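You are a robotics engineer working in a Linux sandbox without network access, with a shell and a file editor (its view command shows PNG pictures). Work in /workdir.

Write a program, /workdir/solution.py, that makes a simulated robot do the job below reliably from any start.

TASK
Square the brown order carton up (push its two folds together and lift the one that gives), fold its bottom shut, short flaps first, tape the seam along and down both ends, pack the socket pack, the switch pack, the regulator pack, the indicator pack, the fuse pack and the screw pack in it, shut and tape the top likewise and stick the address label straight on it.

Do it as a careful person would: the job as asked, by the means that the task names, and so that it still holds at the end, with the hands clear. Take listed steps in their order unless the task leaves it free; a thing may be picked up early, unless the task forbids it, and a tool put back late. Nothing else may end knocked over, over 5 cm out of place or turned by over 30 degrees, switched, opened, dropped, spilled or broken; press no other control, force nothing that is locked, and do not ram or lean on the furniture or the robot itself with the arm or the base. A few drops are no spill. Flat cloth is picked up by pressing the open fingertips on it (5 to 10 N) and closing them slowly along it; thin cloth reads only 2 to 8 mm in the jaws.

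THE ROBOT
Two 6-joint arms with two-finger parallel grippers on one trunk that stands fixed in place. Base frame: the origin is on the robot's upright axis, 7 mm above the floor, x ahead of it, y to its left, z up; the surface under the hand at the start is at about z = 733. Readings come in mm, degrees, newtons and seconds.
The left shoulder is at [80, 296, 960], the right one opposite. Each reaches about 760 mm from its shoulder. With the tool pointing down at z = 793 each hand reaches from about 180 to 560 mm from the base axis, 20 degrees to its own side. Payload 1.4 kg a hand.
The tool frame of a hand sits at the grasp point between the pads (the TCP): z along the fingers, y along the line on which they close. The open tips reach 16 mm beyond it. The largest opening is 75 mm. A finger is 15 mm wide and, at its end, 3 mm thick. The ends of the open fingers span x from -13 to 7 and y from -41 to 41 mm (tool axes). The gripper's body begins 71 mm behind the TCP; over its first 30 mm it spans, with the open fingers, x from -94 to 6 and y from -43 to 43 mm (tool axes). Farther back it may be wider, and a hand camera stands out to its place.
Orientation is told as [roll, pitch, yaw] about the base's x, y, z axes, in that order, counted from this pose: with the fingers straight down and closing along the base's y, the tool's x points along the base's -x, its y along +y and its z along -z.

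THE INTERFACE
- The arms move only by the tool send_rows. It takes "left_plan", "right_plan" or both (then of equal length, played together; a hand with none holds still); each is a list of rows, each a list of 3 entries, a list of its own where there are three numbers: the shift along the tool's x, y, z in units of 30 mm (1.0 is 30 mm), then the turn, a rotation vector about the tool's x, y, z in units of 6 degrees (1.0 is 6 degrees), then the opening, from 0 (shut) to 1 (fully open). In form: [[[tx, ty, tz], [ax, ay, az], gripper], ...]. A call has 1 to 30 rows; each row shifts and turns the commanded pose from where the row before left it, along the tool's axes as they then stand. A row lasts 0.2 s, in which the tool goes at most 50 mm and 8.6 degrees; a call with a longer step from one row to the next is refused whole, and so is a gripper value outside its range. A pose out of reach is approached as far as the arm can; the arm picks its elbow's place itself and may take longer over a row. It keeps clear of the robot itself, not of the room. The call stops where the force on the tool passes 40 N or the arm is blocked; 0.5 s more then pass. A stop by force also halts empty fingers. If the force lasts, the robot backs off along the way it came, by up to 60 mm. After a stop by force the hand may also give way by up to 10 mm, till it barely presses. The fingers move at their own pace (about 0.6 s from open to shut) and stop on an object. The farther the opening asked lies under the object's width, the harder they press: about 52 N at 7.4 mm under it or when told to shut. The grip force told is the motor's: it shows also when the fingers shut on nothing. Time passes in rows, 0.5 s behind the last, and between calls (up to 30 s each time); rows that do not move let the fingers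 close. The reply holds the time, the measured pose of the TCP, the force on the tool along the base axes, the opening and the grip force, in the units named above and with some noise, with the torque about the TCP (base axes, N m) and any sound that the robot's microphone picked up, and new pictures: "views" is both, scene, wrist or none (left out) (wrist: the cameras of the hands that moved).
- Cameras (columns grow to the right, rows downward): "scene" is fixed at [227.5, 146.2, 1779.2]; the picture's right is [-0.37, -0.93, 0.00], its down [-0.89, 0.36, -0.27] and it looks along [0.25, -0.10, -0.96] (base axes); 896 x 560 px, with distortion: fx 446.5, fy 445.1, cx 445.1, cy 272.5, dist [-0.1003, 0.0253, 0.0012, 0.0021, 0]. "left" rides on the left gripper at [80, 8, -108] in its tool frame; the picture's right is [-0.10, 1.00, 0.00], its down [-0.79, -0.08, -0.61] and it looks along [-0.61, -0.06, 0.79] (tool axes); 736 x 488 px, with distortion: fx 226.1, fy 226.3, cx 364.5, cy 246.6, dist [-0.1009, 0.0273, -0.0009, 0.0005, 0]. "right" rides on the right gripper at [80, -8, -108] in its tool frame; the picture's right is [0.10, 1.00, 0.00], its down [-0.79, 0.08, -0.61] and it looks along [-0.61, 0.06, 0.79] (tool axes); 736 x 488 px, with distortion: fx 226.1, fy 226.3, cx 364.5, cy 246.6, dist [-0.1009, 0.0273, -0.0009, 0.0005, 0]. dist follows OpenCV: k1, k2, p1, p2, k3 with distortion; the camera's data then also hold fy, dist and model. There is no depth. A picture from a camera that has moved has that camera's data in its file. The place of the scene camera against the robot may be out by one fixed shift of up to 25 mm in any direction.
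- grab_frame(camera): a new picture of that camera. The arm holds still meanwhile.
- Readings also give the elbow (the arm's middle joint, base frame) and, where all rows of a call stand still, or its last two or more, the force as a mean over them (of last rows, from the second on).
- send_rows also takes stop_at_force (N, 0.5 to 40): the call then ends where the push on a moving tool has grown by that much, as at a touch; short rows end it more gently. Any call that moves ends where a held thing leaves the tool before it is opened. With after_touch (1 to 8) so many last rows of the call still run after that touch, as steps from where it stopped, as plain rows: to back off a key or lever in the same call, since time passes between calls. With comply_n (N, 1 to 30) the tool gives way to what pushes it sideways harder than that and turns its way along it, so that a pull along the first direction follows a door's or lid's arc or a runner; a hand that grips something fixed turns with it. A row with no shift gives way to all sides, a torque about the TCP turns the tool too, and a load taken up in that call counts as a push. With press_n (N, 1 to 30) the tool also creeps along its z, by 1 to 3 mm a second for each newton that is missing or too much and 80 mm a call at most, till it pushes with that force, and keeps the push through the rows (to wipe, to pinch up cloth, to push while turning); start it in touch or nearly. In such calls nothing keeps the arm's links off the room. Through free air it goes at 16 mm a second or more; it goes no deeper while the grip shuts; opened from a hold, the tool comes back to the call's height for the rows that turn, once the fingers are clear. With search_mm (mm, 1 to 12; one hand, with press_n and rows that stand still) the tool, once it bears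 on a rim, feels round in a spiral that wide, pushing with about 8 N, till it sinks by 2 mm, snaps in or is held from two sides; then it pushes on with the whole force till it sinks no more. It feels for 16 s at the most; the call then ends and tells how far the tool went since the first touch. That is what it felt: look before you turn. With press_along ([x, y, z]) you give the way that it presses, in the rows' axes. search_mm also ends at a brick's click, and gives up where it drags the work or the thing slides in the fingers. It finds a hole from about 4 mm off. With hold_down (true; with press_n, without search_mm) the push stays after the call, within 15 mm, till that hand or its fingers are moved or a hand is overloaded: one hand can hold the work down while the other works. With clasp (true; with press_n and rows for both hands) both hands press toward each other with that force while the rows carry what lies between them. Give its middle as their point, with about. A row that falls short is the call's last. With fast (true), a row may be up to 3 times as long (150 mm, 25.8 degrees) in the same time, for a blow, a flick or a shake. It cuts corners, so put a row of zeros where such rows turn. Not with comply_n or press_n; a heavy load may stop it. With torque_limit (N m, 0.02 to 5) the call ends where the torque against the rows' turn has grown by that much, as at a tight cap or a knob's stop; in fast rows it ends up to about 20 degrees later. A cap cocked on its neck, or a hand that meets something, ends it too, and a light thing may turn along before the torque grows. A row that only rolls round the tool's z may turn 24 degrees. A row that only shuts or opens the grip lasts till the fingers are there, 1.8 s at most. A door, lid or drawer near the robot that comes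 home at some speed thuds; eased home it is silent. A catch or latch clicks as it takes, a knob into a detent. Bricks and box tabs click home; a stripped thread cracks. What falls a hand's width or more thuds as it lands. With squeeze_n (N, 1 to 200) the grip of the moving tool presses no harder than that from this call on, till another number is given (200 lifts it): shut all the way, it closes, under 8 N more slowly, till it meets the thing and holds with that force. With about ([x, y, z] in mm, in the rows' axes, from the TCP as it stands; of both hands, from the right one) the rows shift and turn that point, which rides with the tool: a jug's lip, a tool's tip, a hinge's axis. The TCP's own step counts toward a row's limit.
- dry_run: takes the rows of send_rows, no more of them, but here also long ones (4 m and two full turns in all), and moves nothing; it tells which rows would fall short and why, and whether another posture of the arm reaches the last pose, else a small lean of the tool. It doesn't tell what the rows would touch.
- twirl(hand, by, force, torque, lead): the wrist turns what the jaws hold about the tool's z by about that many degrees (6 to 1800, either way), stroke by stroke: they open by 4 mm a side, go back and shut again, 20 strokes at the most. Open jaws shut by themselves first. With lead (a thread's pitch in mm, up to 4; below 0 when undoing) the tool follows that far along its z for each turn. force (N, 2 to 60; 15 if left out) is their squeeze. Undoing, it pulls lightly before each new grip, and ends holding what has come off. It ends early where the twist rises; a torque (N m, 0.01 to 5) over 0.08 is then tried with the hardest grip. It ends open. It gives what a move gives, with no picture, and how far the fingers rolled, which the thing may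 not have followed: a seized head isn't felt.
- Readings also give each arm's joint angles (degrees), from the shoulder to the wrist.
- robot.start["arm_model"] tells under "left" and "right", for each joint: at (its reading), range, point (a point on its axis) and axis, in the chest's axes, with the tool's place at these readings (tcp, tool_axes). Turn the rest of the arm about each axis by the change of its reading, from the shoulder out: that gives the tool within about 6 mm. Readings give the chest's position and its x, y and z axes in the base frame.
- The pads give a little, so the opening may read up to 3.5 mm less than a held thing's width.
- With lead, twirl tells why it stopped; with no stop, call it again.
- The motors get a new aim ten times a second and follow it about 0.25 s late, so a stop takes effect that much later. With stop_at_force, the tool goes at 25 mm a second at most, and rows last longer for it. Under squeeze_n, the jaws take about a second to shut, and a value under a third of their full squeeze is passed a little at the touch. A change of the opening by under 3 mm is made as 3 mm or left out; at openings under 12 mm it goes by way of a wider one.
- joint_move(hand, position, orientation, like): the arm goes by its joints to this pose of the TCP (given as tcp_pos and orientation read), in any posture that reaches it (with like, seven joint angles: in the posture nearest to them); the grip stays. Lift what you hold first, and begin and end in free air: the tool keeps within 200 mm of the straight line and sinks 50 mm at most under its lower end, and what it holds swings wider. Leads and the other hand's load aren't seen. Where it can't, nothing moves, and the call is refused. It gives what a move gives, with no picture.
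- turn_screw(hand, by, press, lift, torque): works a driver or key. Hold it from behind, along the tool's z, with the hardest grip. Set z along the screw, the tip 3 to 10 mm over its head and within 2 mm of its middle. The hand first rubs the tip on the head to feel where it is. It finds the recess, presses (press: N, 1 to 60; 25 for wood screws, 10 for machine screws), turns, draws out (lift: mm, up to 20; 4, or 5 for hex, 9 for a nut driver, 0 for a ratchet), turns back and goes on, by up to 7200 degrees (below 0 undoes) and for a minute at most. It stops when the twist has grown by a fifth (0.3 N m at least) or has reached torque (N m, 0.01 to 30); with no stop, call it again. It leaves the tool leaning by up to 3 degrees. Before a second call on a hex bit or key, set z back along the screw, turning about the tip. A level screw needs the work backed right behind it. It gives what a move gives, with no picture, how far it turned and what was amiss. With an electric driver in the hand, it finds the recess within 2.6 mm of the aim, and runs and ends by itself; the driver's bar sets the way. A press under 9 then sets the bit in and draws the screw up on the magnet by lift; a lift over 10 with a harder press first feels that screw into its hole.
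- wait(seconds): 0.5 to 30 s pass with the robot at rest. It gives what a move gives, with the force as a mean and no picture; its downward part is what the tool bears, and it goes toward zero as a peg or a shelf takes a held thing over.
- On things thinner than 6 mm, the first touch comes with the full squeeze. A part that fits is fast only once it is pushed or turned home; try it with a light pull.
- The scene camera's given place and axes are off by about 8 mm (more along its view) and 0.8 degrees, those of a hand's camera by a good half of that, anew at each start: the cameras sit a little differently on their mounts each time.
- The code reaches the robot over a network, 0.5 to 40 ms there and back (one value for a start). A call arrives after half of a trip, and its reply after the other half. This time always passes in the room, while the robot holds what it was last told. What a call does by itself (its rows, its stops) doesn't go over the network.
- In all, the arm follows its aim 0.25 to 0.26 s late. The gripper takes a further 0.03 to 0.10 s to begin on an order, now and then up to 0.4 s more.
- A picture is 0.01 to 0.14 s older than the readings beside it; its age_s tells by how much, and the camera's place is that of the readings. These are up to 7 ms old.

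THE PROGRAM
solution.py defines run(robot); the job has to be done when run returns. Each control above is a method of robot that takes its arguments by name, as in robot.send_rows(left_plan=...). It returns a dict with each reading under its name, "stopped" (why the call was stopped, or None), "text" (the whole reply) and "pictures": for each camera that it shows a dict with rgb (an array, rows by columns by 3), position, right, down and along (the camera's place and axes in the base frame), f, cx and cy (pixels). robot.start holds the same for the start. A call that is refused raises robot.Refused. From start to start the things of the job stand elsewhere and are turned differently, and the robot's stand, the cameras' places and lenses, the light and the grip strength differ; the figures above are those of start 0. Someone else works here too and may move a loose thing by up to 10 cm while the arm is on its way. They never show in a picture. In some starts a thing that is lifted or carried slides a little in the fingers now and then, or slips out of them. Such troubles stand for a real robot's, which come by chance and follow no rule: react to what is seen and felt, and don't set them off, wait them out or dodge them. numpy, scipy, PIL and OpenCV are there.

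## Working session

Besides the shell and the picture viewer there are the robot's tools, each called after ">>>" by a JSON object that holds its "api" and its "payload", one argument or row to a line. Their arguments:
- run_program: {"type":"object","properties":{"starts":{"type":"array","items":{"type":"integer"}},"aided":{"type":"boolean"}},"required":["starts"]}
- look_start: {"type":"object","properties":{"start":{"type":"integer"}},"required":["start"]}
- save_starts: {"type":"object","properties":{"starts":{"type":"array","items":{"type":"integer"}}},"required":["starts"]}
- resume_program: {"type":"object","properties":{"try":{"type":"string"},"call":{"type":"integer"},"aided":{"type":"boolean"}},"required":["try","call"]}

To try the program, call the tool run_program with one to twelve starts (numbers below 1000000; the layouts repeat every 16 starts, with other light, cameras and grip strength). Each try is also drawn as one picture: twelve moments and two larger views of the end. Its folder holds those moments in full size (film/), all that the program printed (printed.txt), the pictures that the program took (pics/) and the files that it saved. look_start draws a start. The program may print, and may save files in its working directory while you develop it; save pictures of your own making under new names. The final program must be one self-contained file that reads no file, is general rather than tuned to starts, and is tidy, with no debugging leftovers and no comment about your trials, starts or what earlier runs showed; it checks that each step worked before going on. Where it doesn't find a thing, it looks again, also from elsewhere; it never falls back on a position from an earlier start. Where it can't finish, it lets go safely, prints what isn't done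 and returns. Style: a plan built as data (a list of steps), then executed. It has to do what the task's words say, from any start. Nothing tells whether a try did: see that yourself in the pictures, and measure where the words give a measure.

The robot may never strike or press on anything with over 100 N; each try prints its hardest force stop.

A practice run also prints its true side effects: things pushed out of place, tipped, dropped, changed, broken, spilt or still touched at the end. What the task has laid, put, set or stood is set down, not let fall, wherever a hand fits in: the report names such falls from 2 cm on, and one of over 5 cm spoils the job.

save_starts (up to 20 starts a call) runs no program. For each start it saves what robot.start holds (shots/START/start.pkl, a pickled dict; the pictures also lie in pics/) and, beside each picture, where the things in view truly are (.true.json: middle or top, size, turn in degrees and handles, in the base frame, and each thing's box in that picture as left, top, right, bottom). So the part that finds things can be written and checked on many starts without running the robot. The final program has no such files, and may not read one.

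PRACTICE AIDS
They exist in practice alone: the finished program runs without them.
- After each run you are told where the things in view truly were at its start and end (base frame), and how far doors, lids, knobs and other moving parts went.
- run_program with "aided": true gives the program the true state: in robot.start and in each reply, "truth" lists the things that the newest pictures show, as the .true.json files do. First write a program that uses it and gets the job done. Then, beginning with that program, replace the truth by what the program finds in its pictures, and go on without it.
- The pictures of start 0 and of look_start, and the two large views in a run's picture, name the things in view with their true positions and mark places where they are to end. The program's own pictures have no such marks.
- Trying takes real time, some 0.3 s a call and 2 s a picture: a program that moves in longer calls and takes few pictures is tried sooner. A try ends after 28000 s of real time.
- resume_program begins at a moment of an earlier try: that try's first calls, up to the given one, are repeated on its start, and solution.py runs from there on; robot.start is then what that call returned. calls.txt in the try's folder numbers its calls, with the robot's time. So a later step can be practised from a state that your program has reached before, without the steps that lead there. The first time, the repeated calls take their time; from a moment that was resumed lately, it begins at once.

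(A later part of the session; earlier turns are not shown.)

```bash
cd /workdir; wc -l src/*.py my/*.py; cat src/a_kin.py src/b_arm.py
```

```text
   196 src/a_kin.py
   249 src/b_arm.py
   303 src/c_see.py
   261 src/d_world.py
   164 src/e_job.py
   267 src/f_things.py
   352 src/g_carton.py
   132 src/h_plan.py
     6 my/a1.py
    11 my/a2.py
     1 my/cal0.py
    37 my/cam.py
    88 my/dev.py
     7 my/ed.py
    99 my/kin.py
    18 my/lay.py
    15 my/mk.py
    51 my/mock.py
    15 my/mont.py
    62 my/off.py
    21 my/s1.py
    19 my/s2.py
    15 my/s3.py
    13 my/s4.py
    11 my/s5.py
    12 my/t1.py
    11 my/t2.py
     6 my/t4.py
    24 my/t5.py
    30 my/t6.py
    15 my/t7.py
     3 my/t8.py
     7 my/v1.py
    14 my/x1.py
    25 my/x2.py
    18 my/x3.py
  2578 total
import itertools
import math
from functools import lru_cache, partial

import cv2
import numpy as np

HANDS = ("left", "right")
SIDE = {"left": 1.0, "right": -1.0}
EX, EY, EZ = np.eye(3)
NOTHING = np.zeros(3)
DOWN = np.diag([-1.0, 1.0, -1.0])


# ---------------------------------------------------------------- geometry

def vec(*values):
    return np.array(values, float)


def norm(v):
    return math.sqrt(v @ v)


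def unit(v):
    return v / max(norm(v), 1e-9)


def cross(a, b):
    return vec(a[1] * b[2] - a[2] * b[1], a[2] * b[0] - a[0] * b[2], a[0] * b[1] - a[1] * b[0])


def cs(degrees):
    return math.cos(math.radians(degrees)), math.sin(math.radians(degrees))


def heading(degrees):
    return vec(*cs(degrees), 0)


def bearing(v):
    return math.degrees(math.atan2(v[1], v[0]))


def wrap(degrees, period=360):
    return (degrees + period / 2) % period - period / 2


def from_rotvec(v):
    return cv2.Rodrigues(np.radians(v))[0]


def rotvec(R):
    return np.degrees(cv2.Rodrigues(R)[0].ravel())


def rot(axis, degrees):
    return from_rotvec(unit(axis) * degrees)


def angle(R, S):
    return norm(rotvec(R @ S.T))


def from_rpy(rpy):
    return rot(EZ, rpy[2]) @ rot(EY, rpy[1]) @ rot(EX, rpy[0]) @ DOWN


def tool(z, x):
    """Tool axes with the fingers along z and the camera on the side of x."""
    z = unit(z)
    y = unit(cross(z, x))
    return np.array([cross(y, z), y, z]).T


def aim(azimuth, pitch, roll=0):
    """Tool axes with the fingers pitched below a compass direction, camera underneath."""
    e, (c, s) = heading(azimuth), cs(pitch)
    return tool(e * c - EZ * s, -e * s - EZ * c) @ rot(EZ, roll)


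def rectangle(x0, x1, y0, y1):
    return np.array([(x0, y0), (x1, y0), (x1, y1), (x0, y1)], float)


def disc(x, y, radius, sides=20):
    return np.array([vec(x, y) + radius * vec(*cs(360 * i / sides)) for i in range(sides)])


def prism(outline, low, high):
    """Corners of a convex prism: the lower ring, then the upper."""
    return np.array([[(*corner, z) for corner in outline] for z in (low, high)], float)


def block(x0, x1, y0, y1, z0=0, z1=1):
    return prism(rectangle(x0, x1, y0, y1), z0, z1)


def faces(solid):
    """Outward normals and offsets of a prism's sides, bottom and top."""
    low, high = solid
    sides = np.cross(np.roll(low, -1, 0) - low, high - low)
    end = cross(low[1] - low[0], low[2] - low[1])
    normals, points = np.vstack([sides, end, end]), np.vstack([low, low[0], high[0]])
    outward = np.sign(((points - solid.mean((0, 1))) * normals).sum(1))
    normals = normals * (outward / np.linalg.norm(normals, axis=1))[:, None]
    return normals, (normals * points).sum(1)


def pierced(planes, origin, rays):
    """Which rays from the origin meet a convex solid."""
    normals, offsets = planes
    rate = rays @ normals.T
    reach = (offsets - normals @ origin) / np.where(abs(rate) < 1e-9, 1e-9, rate)
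    return np.where(rate < -1e-9, reach, 0).max(-1) < np.where(rate > -1e-9, reach, np.inf).min(-1)


def solve(residuals, x, spread, noise, rounds=3, centre=None):
    """Robust Gauss-Newton fit, each parameter tied to its centre with the given spread."""
    x = np.array(x, float)
    centre = x.copy() if centre is None else centre
    for _ in range(rounds):
        r = residuals(x) / noise
        J = np.array([residuals(x + step) / noise - r for step in np.diag(spread) * 1e-3]) * 1e3
        weighted = J / (1 + r * r)
        x -= spread * np.linalg.solve(weighted @ J.T + np.eye(len(x)), weighted @ r + (x - centre) / spread)
    return x, residuals(x)


# ---------------------------------------------------------------- the arm's build

Q_LOW = vec(-148, -88, 22, -88, 4, -118)
Q_MAX = vec(173, 118, 175, 88, 178, 118)
UPPER, FORE, FORE_BEND, WRIST, HAND, CRANK = 264.0, 252.24, 13.76, 74.0, 166.3, 44.0
TIP = vec(0, 0, 15)
PAD = vec(5, 0, 15)
CAMERA = vec(80, 0, -108)


def shoulder(hand):
    return vec(60, 300 * SIDE[hand], 960)


def chain(hand, q):
    """The tool's place and axes, and a point on each joint's axis with that axis."""
    s = SIDE[hand]
    out, across = heading(-s * q[0]), heading(90 - s * q[0])
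    upper, fore, link = (out * cs(t)[1] + EZ * cs(t)[0] for t in (q[1], q[1] + q[2] - FORE_BEND, q[1] + q[2] + q[3]))
    root = shoulder(hand) + 20 * out
    elbow = root + UPPER * upper
    cuff = elbow + FORE * fore
    wrist = cuff + WRIST * link
    z, hinge = link * cs(q[4])[1] - s * across * cs(q[4])[0], cross(across, link)
    x = hinge * cs(q[5])[0] - s * cross(z, hinge) * cs(q[5])[1]
    return (wrist + HAND * z + CRANK * x, np.array([x, cross(z, x), z]).T,
            np.array([shoulder(hand), root, elbow, cuff, wrist, wrist]),
            np.array([-s * EZ, across, across, across, -s * hinge, -s * z]))


def fk(hand, q):
    return chain(hand, q)[:2]


def ik(hand, p, R):
    """Joint angles for a tool pose; beyond reach the elbow angle goes on falling."""
    s, x, z = SIDE[hand], R[:, 0], R[:, 2]
    wrist = p - HAND * z - CRANK * x - shoulder(hand)
    azimuth = bearing(wrist)
    out, across = heading(azimuth), heading(azimuth + 90)
    tilt = bearing((z[2], z @ out))
    c, n = cs(tilt)
    hinge = out * c - EZ * n
    u, v = wrist @ out - 20 - WRIST * n, wrist[2] - WRIST * c
    length = math.hypot(u, v)
    bend = math.degrees(math.acos(max(-1, min(1, (length ** 2 - UPPER ** 2 - FORE ** 2) / (2 * UPPER * FORE)))))
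    lift = bearing((v, u)) - bearing((UPPER + FORE * cs(bend)[0], FORE * cs(bend)[1]))
    return vec(-s * azimuth, lift, bend + FORE_BEND - max(0, length - UPPER - FORE),
               wrap(tilt - lift - bend - FORE_BEND),
               90 + s * math.degrees(math.asin(max(-1, min(1, z @ across)))),
               -s * bearing((x @ hinge, x @ cross(z, hinge))))


def gravity(hand, q):
    """The torque (N m) that the arm's own weight puts on each joint."""
    _, R, (_, root, elbow, cuff, wrist, _), axes = chain(hand, q)
    weight, moment, torque = 1.1, 62.5 * R[:, 2], np.zeros(6)
    for joint, mass, span in ((4, 0, NOTHING), (3, .47, wrist - cuff), (2, .98, cuff - elbow), (1, 1.47, elbow - root)):
        moment = moment + (weight + mass / 2) * span
        weight += mass
        torque[joint] = 9.81e-3 * cross(EZ, moment) @ axes[joint]
    return torque


def joint_torques(hand, q, force, at):
    p, R, points, axes = chain(hand, q)
    return (np.cross(p + R @ at - points, force) * axes).sum(1) / 1000


# ---------------------------------------------------------------- soft-arm control

STIFFNESS = np.radians([80, 80, 80, 10, 10, 10])    # N m a degree
FRICTION = vec(.28, .62, .56, .5, .45, .4)          # degrees of lag that move a joint
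FLEX = vec(.04, .04, .04, .1, .1, .1)               # share of the lag that no encoder sees
# Joint offsets, sag of joints 2 to 5, shift and tilt of the arm's foot, shift and turn of its camera.
TRIM = np.concatenate([np.zeros(6), (.04, .05, .6, .9), np.zeros(11)])
TRIM_SPREAD = vec(1, 1, 1, 5, 2, 4, .1, .1, .3, .3, 4, 4, 4, 1, 1, 5, 5, 5, .4, .4, .4)
# Balls (x, y, z, radius in the tool's axes) that fill a finger, and the gripper's body with its camera.
FINGER = np.array([(0, 1, 11, 4), (-8, 4, -10, 9), (-8, 14, -50, 14), (-42, 14, -45, 14), (-78, 14, -62, 14)])
PALM = np.array([(x, y, -84, 19) for x in (-12, -44, -76) for y in (-25, 25)]
                + [(-44, 0, -125, 30), (82, 0, -112, 16), (40, 0, -108, 8)])
TIP_BALLS, WRIST_BALL = 4, 2 * len(FINGER) + len(PALM)
ARM_BALLS = WRIST_BALL + 11


class Trouble(Exception):
    """A step did not do what it was meant to."""


class Stopped(Trouble):
    """The robot ended a move by itself."""


def balls(hand, q, width=0):
    """Balls that fill the fingers, the gripper's body, the wrist, the forearm and the upper arm."""
    p, R, (_, root, elbow, cuff, wrist, _), axes = chain(hand, q)
    finger = FINGER + (0, width / 2, 0, 0)
    local = np.vstack([np.hstack([finger, finger * (1, -1, 1, 1)]).reshape(-1, 4), PALM])
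    arm = [(*wrist, 31), (*(wrist + 62 * SIDE[hand] * axes[4]), 34), (*cuff, 42)]
    arm += [(*(cuff + (elbow - cuff) * t), 38) for t in (.25, .5, .75)]
    arm += [(*(elbow + (root - elbow) * t), 55) for t in (0, .2, .4, .6, .8)]
    return np.vstack([np.column_stack([p + local[:, :3] @ R.T, local[:, 3]]), arm])


def apart(a, b):
    """The least gap between two sets of balls."""
    return (np.linalg.norm(a[:, None, :3] - b[:, :3], axis=-1) - a[:, 3:] - b[:, 3]).min()


class Scene:
    """Convex solids that the arms have to keep clear of."""

    def __init__(self, solids):
        normals, offsets = zip(*map(faces, solids))
        self.normals, self.offsets = np.vstack(normals), np.concatenate(offsets)
        self.firsts = np.cumsum([0, *map(len, offsets)])[:-1]

    def room(self, spheres):
        beyond = np.maximum.reduceat(spheres[:, :3] @ self.normals.T - self.offsets, self.firsts, 1)
        return (beyond - spheres[:, 3:]).min()


class Way:
    """A goal for a hand: its point `at` lies on `point` and pushes there with `force`."""

    def __init__(self, point, R, at=NOTHING, grip=None, force=NOTHING):
        self.point, self.R, self.at, self.grip, self.force = point, R, at, grip, force
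        self.p = point - R @ at

    def but(self, shift=NOTHING, **changes):
        return Way(**{**dict(point=self.point + shift, R=self.R, at=self.at, grip=self.grip, force=self.force),
                      **changes})

    def on(self, origin, axes):
        """The same goal, taken as given in a thing's own axes, for that thing at this pose."""
        return Way(origin + axes @ self.point, axes @ self.R, self.at, self.grip, axes @ self.force)

    def toward(self, other, t):
        start = self.p + self.R @ other.at
        return Way(start + (other.point - start) * t, from_rotvec(rotvec(other.R @ self.R.T) * t) @ self.R,
                   other.at, other.grip, self.force + (other.force - self.force) * t)


def listed(route):
    return route if isinstance(route, list) else [route]


class Arm:
    """Turns readings into true places, and true goals and pushes into commands."""

    def __init__(self, hand, reply):
        self.hand, self.trim, self.lead = hand, TRIM.copy(), np.zeros(6)
        self.load, self.cargo = (0, NOTHING), np.zeros((0, 4))
        self.read(reply, True)
        self.grip = min(75, self.width)

    def read(self, reply, halted=False):
        self.reading = reply[self.hand + "_tcp_pos"], reply[self.hand + "_orientation"]
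        self.told = vec(*self.reading[0]), from_rpy(self.reading[1])
        self.width = reply[self.hand + "_grip_width"]
        if halted:
            self.sent = self.told
        q = ik(self.hand, *self.told)
        self.lag = ik(self.hand, *self.sent) - q
        self.q = q - FLEX * self.lag
        if halted:
            self.rest()

    def rest(self):
        self.goal, self.q_goal = self.posture(self.q), self.q

    def made_up(self, q, p, R, sense):
        """The robot makes up for a wrist offset by a shift of the tool, as far as a small change of the joints can."""
        change = ik(self.hand, p + sense * 3.6 * self.trim[3] * EX, R) - q
        return q + change / max(1, abs(change).max() / 7.8)

    def place(self, q):
        trim, foot = self.trim, shoulder(self.hand)
        q = q + trim[:6] + vec(0, *trim[6:10], 0) * gravity(self.hand, q)
        p, R = fk(self.hand, self.made_up(q, *fk(self.hand, q), 1))
        lean = from_rotvec(vec(*trim[13:15], 0))
        return foot + trim[10:13] + lean @ (p - foot), lean @ R

    def joints(self, way):
        trim, foot = self.trim, shoulder(self.hand)
        lean = from_rotvec(vec(*trim[13:15], 0))
        pose = foot + lean.T @ (way.p - foot - trim[10:13]), lean.T @ way.R
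        q = self.made_up(ik(self.hand, *pose), *pose, -1) - trim[:6]
        return q - vec(0, *trim[6:10], 0) * gravity(self.hand, q)

    def posture(self, q, grip=None):
        return Way(*self.place(np.array(q, float)), grip=grip)

    def point(self, at=None):
        p, R = self.place(self.q)
        return p + R @ (self.goal.at if at is None else at)

    def balls(self, way):
        own = balls(self.hand, ik(self.hand, way.p, way.R), self.width if way.grip is None else way.grip)
        return np.vstack([own, np.column_stack([way.p + self.cargo[:, :3] @ way.R.T, self.cargo[:, 3]])])

    def slack(self, way):
        """How far the joints stay from their limits."""
        q = self.joints(way)
        q = np.array([q, q + self.strain(q, way), q + self.trim[:6]])
        return min(((q - Q_LOW) * (1, 1, .5, 1, 1, 1)).min(), (Q_MAX - q).min())

    def strain(self, q, way):
        """How far the command has to lie beyond the goal to give its push and carry the load."""
        weight, middle = self.load
        torque = joint_torques(self.hand, q, way.force, way.at) + joint_torques(self.hand, q, EZ * weight, middle)
        return torque / STIFFNESS * (1 + FLEX)

    def aims(self, ways):
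        aims = [ik(self.hand, *self.sent)]
        worst = (0,)  #DEV
        for way in ways:
            q = self.joints(way)
            self.lead = np.clip(self.lead + 3 * (q - self.q_goal), -FRICTION, FRICTION)
            self.q_goal, self.goal = q, way
            wanted = q + self.strain(q, way) + self.lead
            aims.append(np.clip(wanted, Q_LOW, Q_MAX))
            worst = max(worst, (abs(aims[-1] - wanted).max(), tuple(wanted.round()), tuple(way.point.round())))  #DEV
        if worst[0] > .5: print('  !limit', self.hand, *map(np.array, worst[1:]))  #DEV
        return aims

    def stride(self, qa, qb):
        """The length of a step, as a share of the longest row."""
        (p, R), (r, S) = fk(self.hand, qa), fk(self.hand, qb)
        return max(norm(p - r) / 46, angle(R, S) / 8)

    def row(self, q, grip):
        (p0, R0), (p, R) = self.sent, fk(self.hand, q)
        self.sent = p, R
        self.grip = self.grip if grip is None else grip
        return [(R0.T @ (p - p0) / 30).tolist(), (rotvec(R0.T @ R) / 6).tolist(), float(np.clip(self.grip / 75, 0, 1))]

    def steps(self, a, b, speed, turn):
        strain = self.strain(self.joints(b), b) - self.strain(self.joints(a), a)
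        far = max(norm(b.p - a.p), norm(b.point - a.p - a.R @ b.at))
        pushing = abs(strain / vec(1, 1, 1, 3, 3, 3)).max()
        return max(1, math.ceil(max(far / speed, angle(a.R, b.R) / turn) + pushing))

    def swing(self, route, speed, turn):
        path = []
        for a, b in zip([self.goal] + route, route):
            qa, qb = self.joints(a), self.joints(b)
            ways = [self.posture(q) for q in np.linspace(qa, qb, 13)]
            pace = max(max(norm(u.p - v.p) / speed, angle(u.R, v.R) / turn) for u, v in zip(ways, ways[1:]))
            path += [self.posture(q, b.grip) for q in np.linspace(qa, qb, math.ceil(12 * pace) + 1)[1:-1]] + [b]
        return [way.but(grip=None) if i < 2 and (way.grip or 0) > self.grip else way
                for i, way in enumerate(path[:-1])] + path[-1:]


class Rig:
    """Both arms together. Speeds are in millimetres and degrees a row."""

    def __init__(self, robot):
        self.robot, self.heard = robot, ""
        self.arm = {hand: Arm(hand, robot.start) for hand in HANDS}
        self.left, self.right = self.arm.values()

    def play(self, paths, **options):
        count = max(map(len, paths.values()))
        paths = {hand: (path + path[-1:] * count)[:count] for hand, path in paths.items()}
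        aims = {hand: self.arm[hand].aims(path) for hand, path in paths.items()}
        beats = []
        for i in range(count):
            stride = max(self.arm[hand].stride(q[i], q[i + 1]) for hand, q in aims.items())
            parts = 1 if stride < 1 else math.ceil(1.3 * stride)
            beats += [(i, (k + 1) / parts) for k in range(parts)]
        for first in range(0, len(beats), 30):
            reply = self.robot.send_rows(**options, **{
                hand + "_plan": [self.arm[hand].row(q[i] + (q[i + 1] - q[i]) * t, paths[hand][i].grip)
                                 for i, t in beats[first:first + 30]] for hand, q in aims.items()})
            self.take(reply)
        return reply

    def take(self, reply):
        self.heard += "".join(line for line in reply["text"].splitlines() if line.startswith("heard"))
        stopped = reply["stopped"] or ("out of reach" in reply["text"] and "a pose was out of reach")
        for arm in self.arm.values():
            arm.read(reply, bool(stopped))
        if stopped:
            raise Stopped(stopped)

    def move(self, speed=30, turn=6, **routes):
        """Straight legs through each hand's ways; the hands keep in step."""
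        routes = {hand: [self.arm[hand].goal] + listed(route) for hand, route in routes.items()}
        paths = {hand: [] for hand in routes}
        for i in range(1, max(map(len, routes.values()))):
            legs = {hand: (route + route[-1:] * i)[i - 1:i + 1] for hand, route in routes.items()}
            count = max(self.arm[hand].steps(a, b, speed, turn) for hand, (a, b) in legs.items())
            for hand, (a, b) in legs.items():
                paths[hand] += [a.toward(b, (k + 1) / count) for k in range(count)]
        self.play(paths)

    def swing(self, speed=38, turn=6.8, **routes):
        """By the joints, for long ways through free air."""
        self.play({hand: self.arm[hand].swing(listed(route), speed, turn) for hand, route in routes.items()})

    def jaws(self, hand, grip, rows=4, **options):
        self.play({hand: [self.arm[hand].goal.but(grip=grip)] * rows}, **options)

    def pictures(self, hands):
        return self.play({hand: [self.arm[hand].goal] for hand in hands}, views="wrist")["pictures"]

    def wait(self, seconds):
        self.take(self.robot.wait(seconds=seconds))

    def anchor(self, hand):
        """Rows are steps from the last command; this makes that command known again."""
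        arm = self.arm[hand]
        reply = self.robot.joint_move(hand=hand, position=arm.reading[0], orientation=arm.reading[1])
        arm.sent = arm.told
        self.take(reply)
```

```bash
cd /workdir; cat src/g_carton.py
```

```text
# ---------------------------------------------------------------- squaring the carton up

FLAT_MIDDLE = vec(0, -75, 0)


def is_flat(world):
    return world.stance == LYING and world.carton.x[3] < 25


def flat_path(job):
    """The places through which the flat carton slides to where it is squared up, clear of the board."""
    world = job.world
    origin, axes = world.carton.pose()
    start, end = origin + axes @ FLAT_MIDDLE, job.station + 70 * EY + FLAT_MIDDLE
    foot, facing = world.board.pose()
    path = []
    for t in np.linspace(0, 1, 9):
        yaw = wrap(world.carton.x[2]) * (1 - t)
        x = vec(*(start + t * (end - start) - rot(EZ, yaw) @ FLAT_MIDDLE)[:2], yaw, 2)
        x[:2] -= facing[:2, 0] * max(0, ((world.carton.corners(x) - foot) @ facing[:, 0]).max() + 25) * (0 < t < 1)
        path.append(x)
    return path


def work_zone(job):
    """Shapes that cover all that the carton and the hands sweep over, low on the table."""
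    zone = [job.station + block(*bounds) for bounds in ((-140, 140, -205, 200), (-85, 90, 0, 305), (-25, 95, -290, 350))]
    zone.append(tape_place(job) * (1, 1, 0) + prism(disc(0, 0, 150), 0, 1))
    return zone + [job.world.carton.corners(x) for x in (flat_path(job) if is_flat(job.world) else [None])]


def slide_flat(job):
    """Slides the flat carton to the station under two fingertips."""
    world, carton = job.world, job.world.carton
    for _ in range(5):
        job.find(carton)
        path = flat_path(job)
        if norm((path[0] - path[-1])[:2]) < 15 and abs(path[0][2]) < 6:
            return
        if any(in_the_way(job, thing) for thing in (world.gun, *world.packs)):
            park_gun(job)
            gather_packs(job, True)
            continue
        path = [x for x in path if abs(x[2] - path[0][2]) < 80]
        spots = sorted((vec(0, 35, 9), vec(0, -185, 9)), key=lambda spot: -spot[1] * cs(path[len(path) // 2][2])[0])

        def stroke(hand, spot, pitch, turn):
            points = [origin + axes @ spot for origin, axes in map(world.pose, path)]
            ways = [Way(point, aim(bearing(point - shoulder(hand)) - SIDE[hand] * turn, pitch), PAD, 0,
                        1.4 * unit(point - last) - 4 * EZ) for last, point in zip(points[:1] + points, points)]
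            first, last = (way.but(force=NOTHING) for way in (ways[0], ways[-1]))
            return [first.but(45 * EZ), first, *ways, last, last.but(45 * EZ)]

        strokes = {hand: job.easiest(hand, partial(stroke, hand, spot), itertools.product((62, 52, 44, 38), (15, 0)))
                   for hand, spot in zip(HANDS, spots)}
        job.travel(**{hand: ways[0] for hand, ways in strokes.items()})
        job.move(12, **strokes)
        carton.x = path[-1]
    raise Trouble("the flat carton does not slide")


def square_up(job):
    """Pushes the two folds together, lifts the right one, and bends the creases past square."""
    carton = job.world.carton
    if is_flat(job.world):
        slide_flat(job)
    pose = carton.pose()
    back = vec(0, 13, 15)

    def left(u, z, push=0):
        return Way(vec(0, u, z), rot(EX, -36) @ tool(vec(.1, 0, -1), -EX), TIP, 0,
                   -push * EY - (z < 3) * (1 + .1 * push) * EZ).on(*pose)

    def right(u, z, push=0, against=115, lean=20, out=.1):
        return Way(vec(0, u, z), rot(EX, lean) @ tool(vec(out, 0, -1), -EX), back, 20,
                   push * unit(vec(0, against - u, 4 - z))).on(*pose)

    def span():
        return norm(job.left.point() - job.right.point())

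    if is_flat(job.world):
        job.travel(left=left(127, 60), right=right(-274, 60))
        job.move(15, left=left(123, 2), right=right(-271, 7))
        job.move(5, left=left(119, 2, 5), right=right(-262, 7, 5))
        job.move(8, right=right(-250, 70, 5))
        flat = span()
        for push in range(9, 28, 3):
            job.move(5, left=left(118, 2, push), right=right(-250, 70, push))
            print('   push', push, round(flat, 1), round(span(), 1), angles())  #DEV
            if span() < 335:
                raise Trouble("a finger slid off the carton's fold")
            if span() < flat - 5:
                break
        else:
            raise Trouble("the carton does not open")
        carton.x[3] = 25
    elif carton.x[3] < 65:
        c, s = cs(carton.x[3])
        job.travel(left=left(135, 60), right=right(-130 - 150 * c, 150 * s + 50, lean=25))
        job.move(10, left=left(121, 2), right=right(-120 - 150 * c, 150 * s + 2, lean=25))
    shift = 0
    if carton.x[3] < 65:
        for opening, shift, z in ((35, 5, 2), (55, 5, 2), (65, -5, 14), (80, -35, 14), (95, -65, 14)):
            c, s = cs(opening)
            if opening > carton.x[3]:
                job.move(8, left=left(115 + shift - (z - 2) * c / s, z, 2 / s),
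                         right=right(shift - 110 - 150 * c, 150 * s + 2, 2 / s, shift + 110, 2.5 + opening / 2, .2))
        job.move(right=job.right.goal.but(force=-4 * EZ), left=job.left.goal.but(force=NOTHING))
        job.move(15, left=[left(shift + 141, 18), left(shift + 176, 94), left(shift + 256, 144)])
    else:
        c, s = cs(carton.x[3])
        top = right(-103 - 150 * c, 150 * s + 7, lean=50, out=.2)
        job.travel(right=top.but(40 * EZ))
        job.move(10, right=[top, top.but(force=-4 * EZ)])
    for opening, push in ((105, 4), (115, 3), (125, 3), (137, 3), (125, 1.5), (110, 1), (95, 0)):
        c, s = cs(opening)
        job.move(8, right=right(shift - 110 - 150 * c, 150 * s + 6, lean=50, out=.2).but(force=-push * EZ))
        if opening > 135:
            job.wait(6)
    job.move(right=job.right.goal.but(50 * EZ))
    job.world.stand(LYING, carton.x[:3] + .7 * shift * pose[1][:, 1])
    job.find(carton)
    if abs(carton.x[3] - 90) > 12:
        raise Trouble("the carton does not stand square")


# ---------------------------------------------------------------- turning and shifting the carton

# For each stance: where the fingertips clasp an end wall, how far the carton reaches from the robot,
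# and the height of the point that will be its middle after the turn.
CLASPS = {LYING: (vec(12, 0, 108), 128.5, WIDE), UPTURNED: (vec(0, 0, 128), WIDE, 100), TIPPED: (vec(22, 0, 108), 85, WIDE)}


def roll_over(job, stance):
    """Clasps the end walls with four fingertips and gives the carton a quarter turn away from the robot.
    The fingers stay nearly level all the way: steeper ones slide on the card."""
    world, carton = job.world, job.world.carton
    if world.stance > stance:
        return
    spot, far, middle = CLASPS[stance]
    start, end = carton.x[:3].copy(), job.station + (spot[2] - middle - spot[0]) * EX

    def clasp(turn, up=0, push=0, gap=0):
        (c, s), way = cs(turn), rot(EY, 29 + turn) @ EX
        point, slant = vec(spot[0], 0, spot[2] * c + (far - spot[0]) * s + up), min(.45, -.23 / way[2])
        return {hand: Way(point + side * (LONG + gap) * EY,
                          rot(EZ, side * gap / 6) @ tool(way * slant - side * math.sqrt(1 - slant ** 2) * EY, way),
                          TIP - 4 * EX, 56, -side * push * EY).on(*world.pose(start + (end - start) * turn / 90))
                for hand, side in SIDE.items()}

    def follow(speed, *clasps):
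        job.move(speed, 4, **{hand: [ways[hand] for ways in clasps] for hand in HANDS})

    job.travel(**clasp(0, gap=28))
    follow(8, clasp(0, gap=-2), clasp(0, push=7))
    print('   span', round(norm(job.left.point() - job.right.point())), angles())  #DEV
    if abs(norm(job.left.point() - job.right.point()) - 2 * LONG) > 15:
        raise Trouble("the hands missed the carton's end walls")
    follow(10, *(clasp(turn, 18, 7) for turn in range(0, 91, 15)))
    snap(job)  #DEV
    print('   turned', *[a.point() - a.goal.point for a in job.arm.values()], walls())  #DEV
    world.stand(stance + 1, job.station)
    follow(5, clasp(90, push=7), clasp(90))
    follow(10, clasp(90, gap=20), clasp(90, 15, gap=35))
    job.find(carton)


def tape_place(job):
    return vec(job.station[0], .4 * job.station[1] - 15, 57)


def packing_place(job):
    return vec(job.station[0] - 15, 75, 0)


def place_carton(job, goal, near=12, straight=5):
    """Slides and turns the standing carton, pinched between a fingertip of each hand."""
    world, carton = job.world, job.world.carton
    grip, lag = 4 + .7 * len(set(world.packs) - set(world.things)), 0
    for _ in range(6):
        start = carton.x[:3].copy()
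        if norm((goal - start)[:2]) < near and abs(goal[2] - start[2]) < straight:
            return
        share = (30 - start[2]) / (goal[2] - start[2] + 1e-6)
        end = start + (goal - start) * (share if 0 < share < 1 and abs(start[2] - 30) > 8 < abs(goal[2] - 30) else 1)
        end[2] += lag * (lag * (end[2] - start[2]) > 0)
        out, half, spot = (EY, LONG, -25 * EX) if start[2] + end[2] < 60 else (EX, WIDE, 45 * EY)

        def pinch(hand, pitch, slant, twist):
            def way(t, off, push=0):
                origin, axes = world.pose(start + (end - start) * t)
                normal = SIDE[hand] * axes @ out
                point = origin + axes @ spot + (half + 3 + off) * normal + (rim(world) - 18) * EZ
                turn = np.clip(wrap(bearing(point - shoulder(hand)) - bearing(-normal)), -slant, slant)
                return Way(point, aim(bearing(-normal) + turn, pitch, twist), TIP, 0, -push * normal)

            return [way(0, 30), way(0, 0), *(way(t, 0, grip) for t in np.linspace(0, 1, 5)), way(1, 0), way(1, 30)]

        options = [*itertools.product((13,), (20, 32, 44, 56), (0, 90, -90)),
                   *itertools.product((28, 20, 40), (25, 38, 50), (0,))]
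        ways = {hand: job.easiest(hand, partial(pinch, hand), options, carton, enough=9) for hand in HANDS}
        job.travel(**{hand: ways[hand][0] for hand in HANDS})
        job.move(8, 4, **ways)
        carton.x[:3] = end
        job.find(carton)
        lag = np.clip(end[2] - carton.x[2], -10, 10)
    raise Trouble("the carton does not go to its place")


def bring_carton(job, place):
    place_carton(job, place(job))


# ---------------------------------------------------------------- folding the flaps

def rim(world):
    return UPRIGHT_RIM if world.stance == UPRIGHT else UPTURNED_RIM


def fold_flaps(job, short):
    """Bends two facing flaps in together, each hand pushing as hard as its flap needs, and holds them
    there until the creases have set."""
    carton = job.world.carton
    first, out, half, height = (4, EY, LONG, rim(job.world)) if short else (6, EX, WIDE, rim(job.world) + BOARD)
    last = 149 if short else 88
    origin, axes = carton.pose()

    def way(hand, fold, push=0, off=0):
        (c, s), outward = cs(fold), SIDE[hand] * out
        normal, (level, down) = outward * c + EZ * s, cs(30 + .27 * fold)
        R = (tool(.15 * EX - outward * level - EZ * down, outward) if short
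             else aim({"left": -95, "right": 55}[hand] - carton.x[2], 30 + .1 * fold))
        point = outward * (half - BOARD / 2) + height * EZ + 58 * (EZ * c - outward * s) + (5 + off) * normal
        return Way(point, R, TIP, 0, -push * normal).on(origin, axes)

    def reached(hand):
        tip = (job.arm[hand].point() - origin) @ axes
        return bearing((tip[2] - height, half - BOARD / 2 - SIDE[hand] * tip @ out)) + 5

    fold, push = dict.fromkeys(HANDS, 10), dict.fromkeys(HANDS, 3 if short else 5)
    job.travel(**{hand: way(hand, 0, off=28) for hand in HANDS})
    job.move(10, **{hand: way(hand, 0) for hand in HANDS})
    for _ in range(24):
        job.move(6, **{hand: way(hand, fold[hand], push[hand]) for hand in HANDS})
        lag = {hand: fold[hand] - reached(hand) for hand in HANDS}
        trace('fold', *fold.values(), *push.values(), *lag.values())  #DEV
        if max(map(abs, lag.values())) > 45:
            raise Trouble("a finger slid off its flap")
        if min(fold.values()) == last and max(lag.values()) < 7:
            break
        for hand in HANDS:
            push[hand] = np.clip(push[hand] + .15 * lag[hand], 0, 7 if short else 11)
            fold[hand] = min(last, fold[hand] + 12 * (lag[hand] < (7 if push[hand] < 9 else 2)))
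    if min(map(reached, HANDS)) < last - 25:
        raise Trouble("a flap does not give")
    job.move(5, **{hand: way(hand, fold[hand] + 2 * (not short), push[hand] if short else 12) for hand in HANDS})
    print('   held', vec(*push.values()), vec(*map(reached, HANDS)), angles())  #DEV
    job.wait(30)
    job.move(10, **{hand: [way(hand, last - 25, 1), *(way(hand, fold) for fold in range(last - 45, 35, -20)),
                           way(hand, 40, off=30)] for hand in HANDS})
    carton.x[first:first + 2] = 90 if short else 55
    if least_fold(job, first) < (65 if short else 35):
        raise Trouble("a flap sprang back")


def least_fold(job, first):
    """Looks how far a pair of flaps is folded."""
    carton = job.world.carton
    views = job.behold(carton)
    job.world.find_carton(views, (first, first + 1))
    carton.x[4:] = np.minimum(carton.x[4:], 90)
    job.find(carton, views)
    return carton.x[first:first + 2].min()


# ---------------------------------------------------------------- taping

ROLLER = vec(233, -33, 30)


def tape_seam(job):
    """Holds the long flaps shut with the left hand and rolls tape up one end, along the seam and down the other."""
    world, carton, gun = job.world, job.world.carton, job.world.gun
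    top = rim(world) + 2 * BOARD

    def roller(along, up, lean, push=NOTHING, across=0):
        c, s = cs(lean)
        seat, axes = gun.seat(), np.array([(0, -s, -c), (0, -c, s), (-1, 0, 0)]).T
        return Way(vec(across, along, top + up), axes @ seat.R, (ROLLER - seat.p) @ seat.R, 0, push).on(*carton.pose())

    def roll(stops, push):
        origin, axes = carton.pose()
        across = 0
        for along, up, lean in stops:
            off = (job.right.point() - origin) @ axes - (0, along, top + up)
            across = np.clip(across - .5 * off[0], -10, 10)
            give = abs(unit(push)) * np.clip(off, -9, 9)
            job.move(5, 2, right=roller(along + give[1], up + give[2], lean, push, across))
            trace('roll', along, up, *((job.right.point() - origin) @ axes - (0, along, top + up)))  #DEV
            if abs((job.right.point() - origin) @ axes - (0, along, top + up)).max() > 25:
                raise Trouble("the roller left the seam")

    def astride(up, grip, push):
        return Way(vec(0, 20, top + 2 + up), aim(-90, 37), PAD, grip, -push * EZ).on(*carton.pose())

    def aside(along, azimuth, pitch, twist):
        way = Way(vec(60, along, top + 2), aim(azimuth - carton.x[2], pitch, twist), TIP, 0).on(*carton.pose())
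        return [way.but(25 * EZ), way, way.but(force=-12 * EZ)]

    place_carton(job, tape_place(job), 18, 6)
    park_gun(job)
    take_gun(job, TAPING[0])
    job.travel(left=job.gaze("left", carton.pose()[0] + top * EZ), right=roller(-165, 0, 8))
    views = job.views(*HANDS)
    gauge_seat(job, gun, views)
    before = carton.x.copy()
    job.find(carton, views[:1])
    if abs(carton.x - before)[:3].max() > 15:
        raise Trouble("the carton stands elsewhere now")
    carton.x = before
    job.travel(left=astride(85, 75, 0))
    job.move(8, left=[astride(35, 75, 0), astride(22, 60, 4), astride(10, 52, 8), astride(0, 49, 14)])
    print('   shut', job.left.point() - job.left.goal.point, angles())  #DEV
    if abs(job.left.point()[2] - job.left.goal.point[2]) > 10:
        raise Trouble("the long flaps do not shut")

    job.heard, wall = "", LONG + 13
    job.move(10, right=roller(-140, -45, 12))
    job.move(5, 2, right=roller(-wall, -45, 12, EY))
    roll([(-wall, up, 12) for up in (-45, -35, -25, -15, -10)], 4.5 * EY)
    job.move(5, 2, right=[roller(-wall, -10, 12), roller(-129, 8, 12), roller(-118, 19, 12), roller(-99, 18, 12),
                          roller(-99, 13, 12, -EZ)])
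    roll([(along, 13, 17 + along / 20) for along in range(-99, -20, 6)], -5 * EZ)
    job.move(10, left=[astride(0, 49, 0), astride(25, 0, 0).but(20 * carton.pose()[1][:, 1])])
    hold = job.easiest("left", aside, [(20, -80, 35, -90), (50, -90, 35, -90), (70, -95, 35, -90)])
    job.move(12, left=hold)
    roll([(along, 13, 22 + .27 * along) for along in range(-15, 106, 6)], -5 * EZ)
    job.move(5, 2, right=[roller(105, 13, 50), roller(118, 20, 53), roller(132, 8, 56), roller(132, -12, 56),
                          roller(wall, -12, 56, -EY)])
    roll([(wall, up, 56) for up in range(-12, -50, -6)], -4.5 * EY)
    job.move(5, 2, right=[roller(wall, -48, 48, -2 * EY), roller(wall + 1, -48, 40, -2 * EY), roller(wall + 5, -48, 34),
                          roller(150, -40, 40), roller(150, 45, 40)])
    rips, cut = job.heard.count("rip"), "snap" in job.heard
    print('   tape', rips, cut)  #DEV
    job.move(12, left=[hold[1], hold[0].but(30 * EZ)])
    carton.x[6:] = 90
    job.go_home("left")
    put(job, gun, gun.source)
    if least_fold(job, 6) < 75 or not cut:
        raise Trouble("the tape does not hold the flaps")
```

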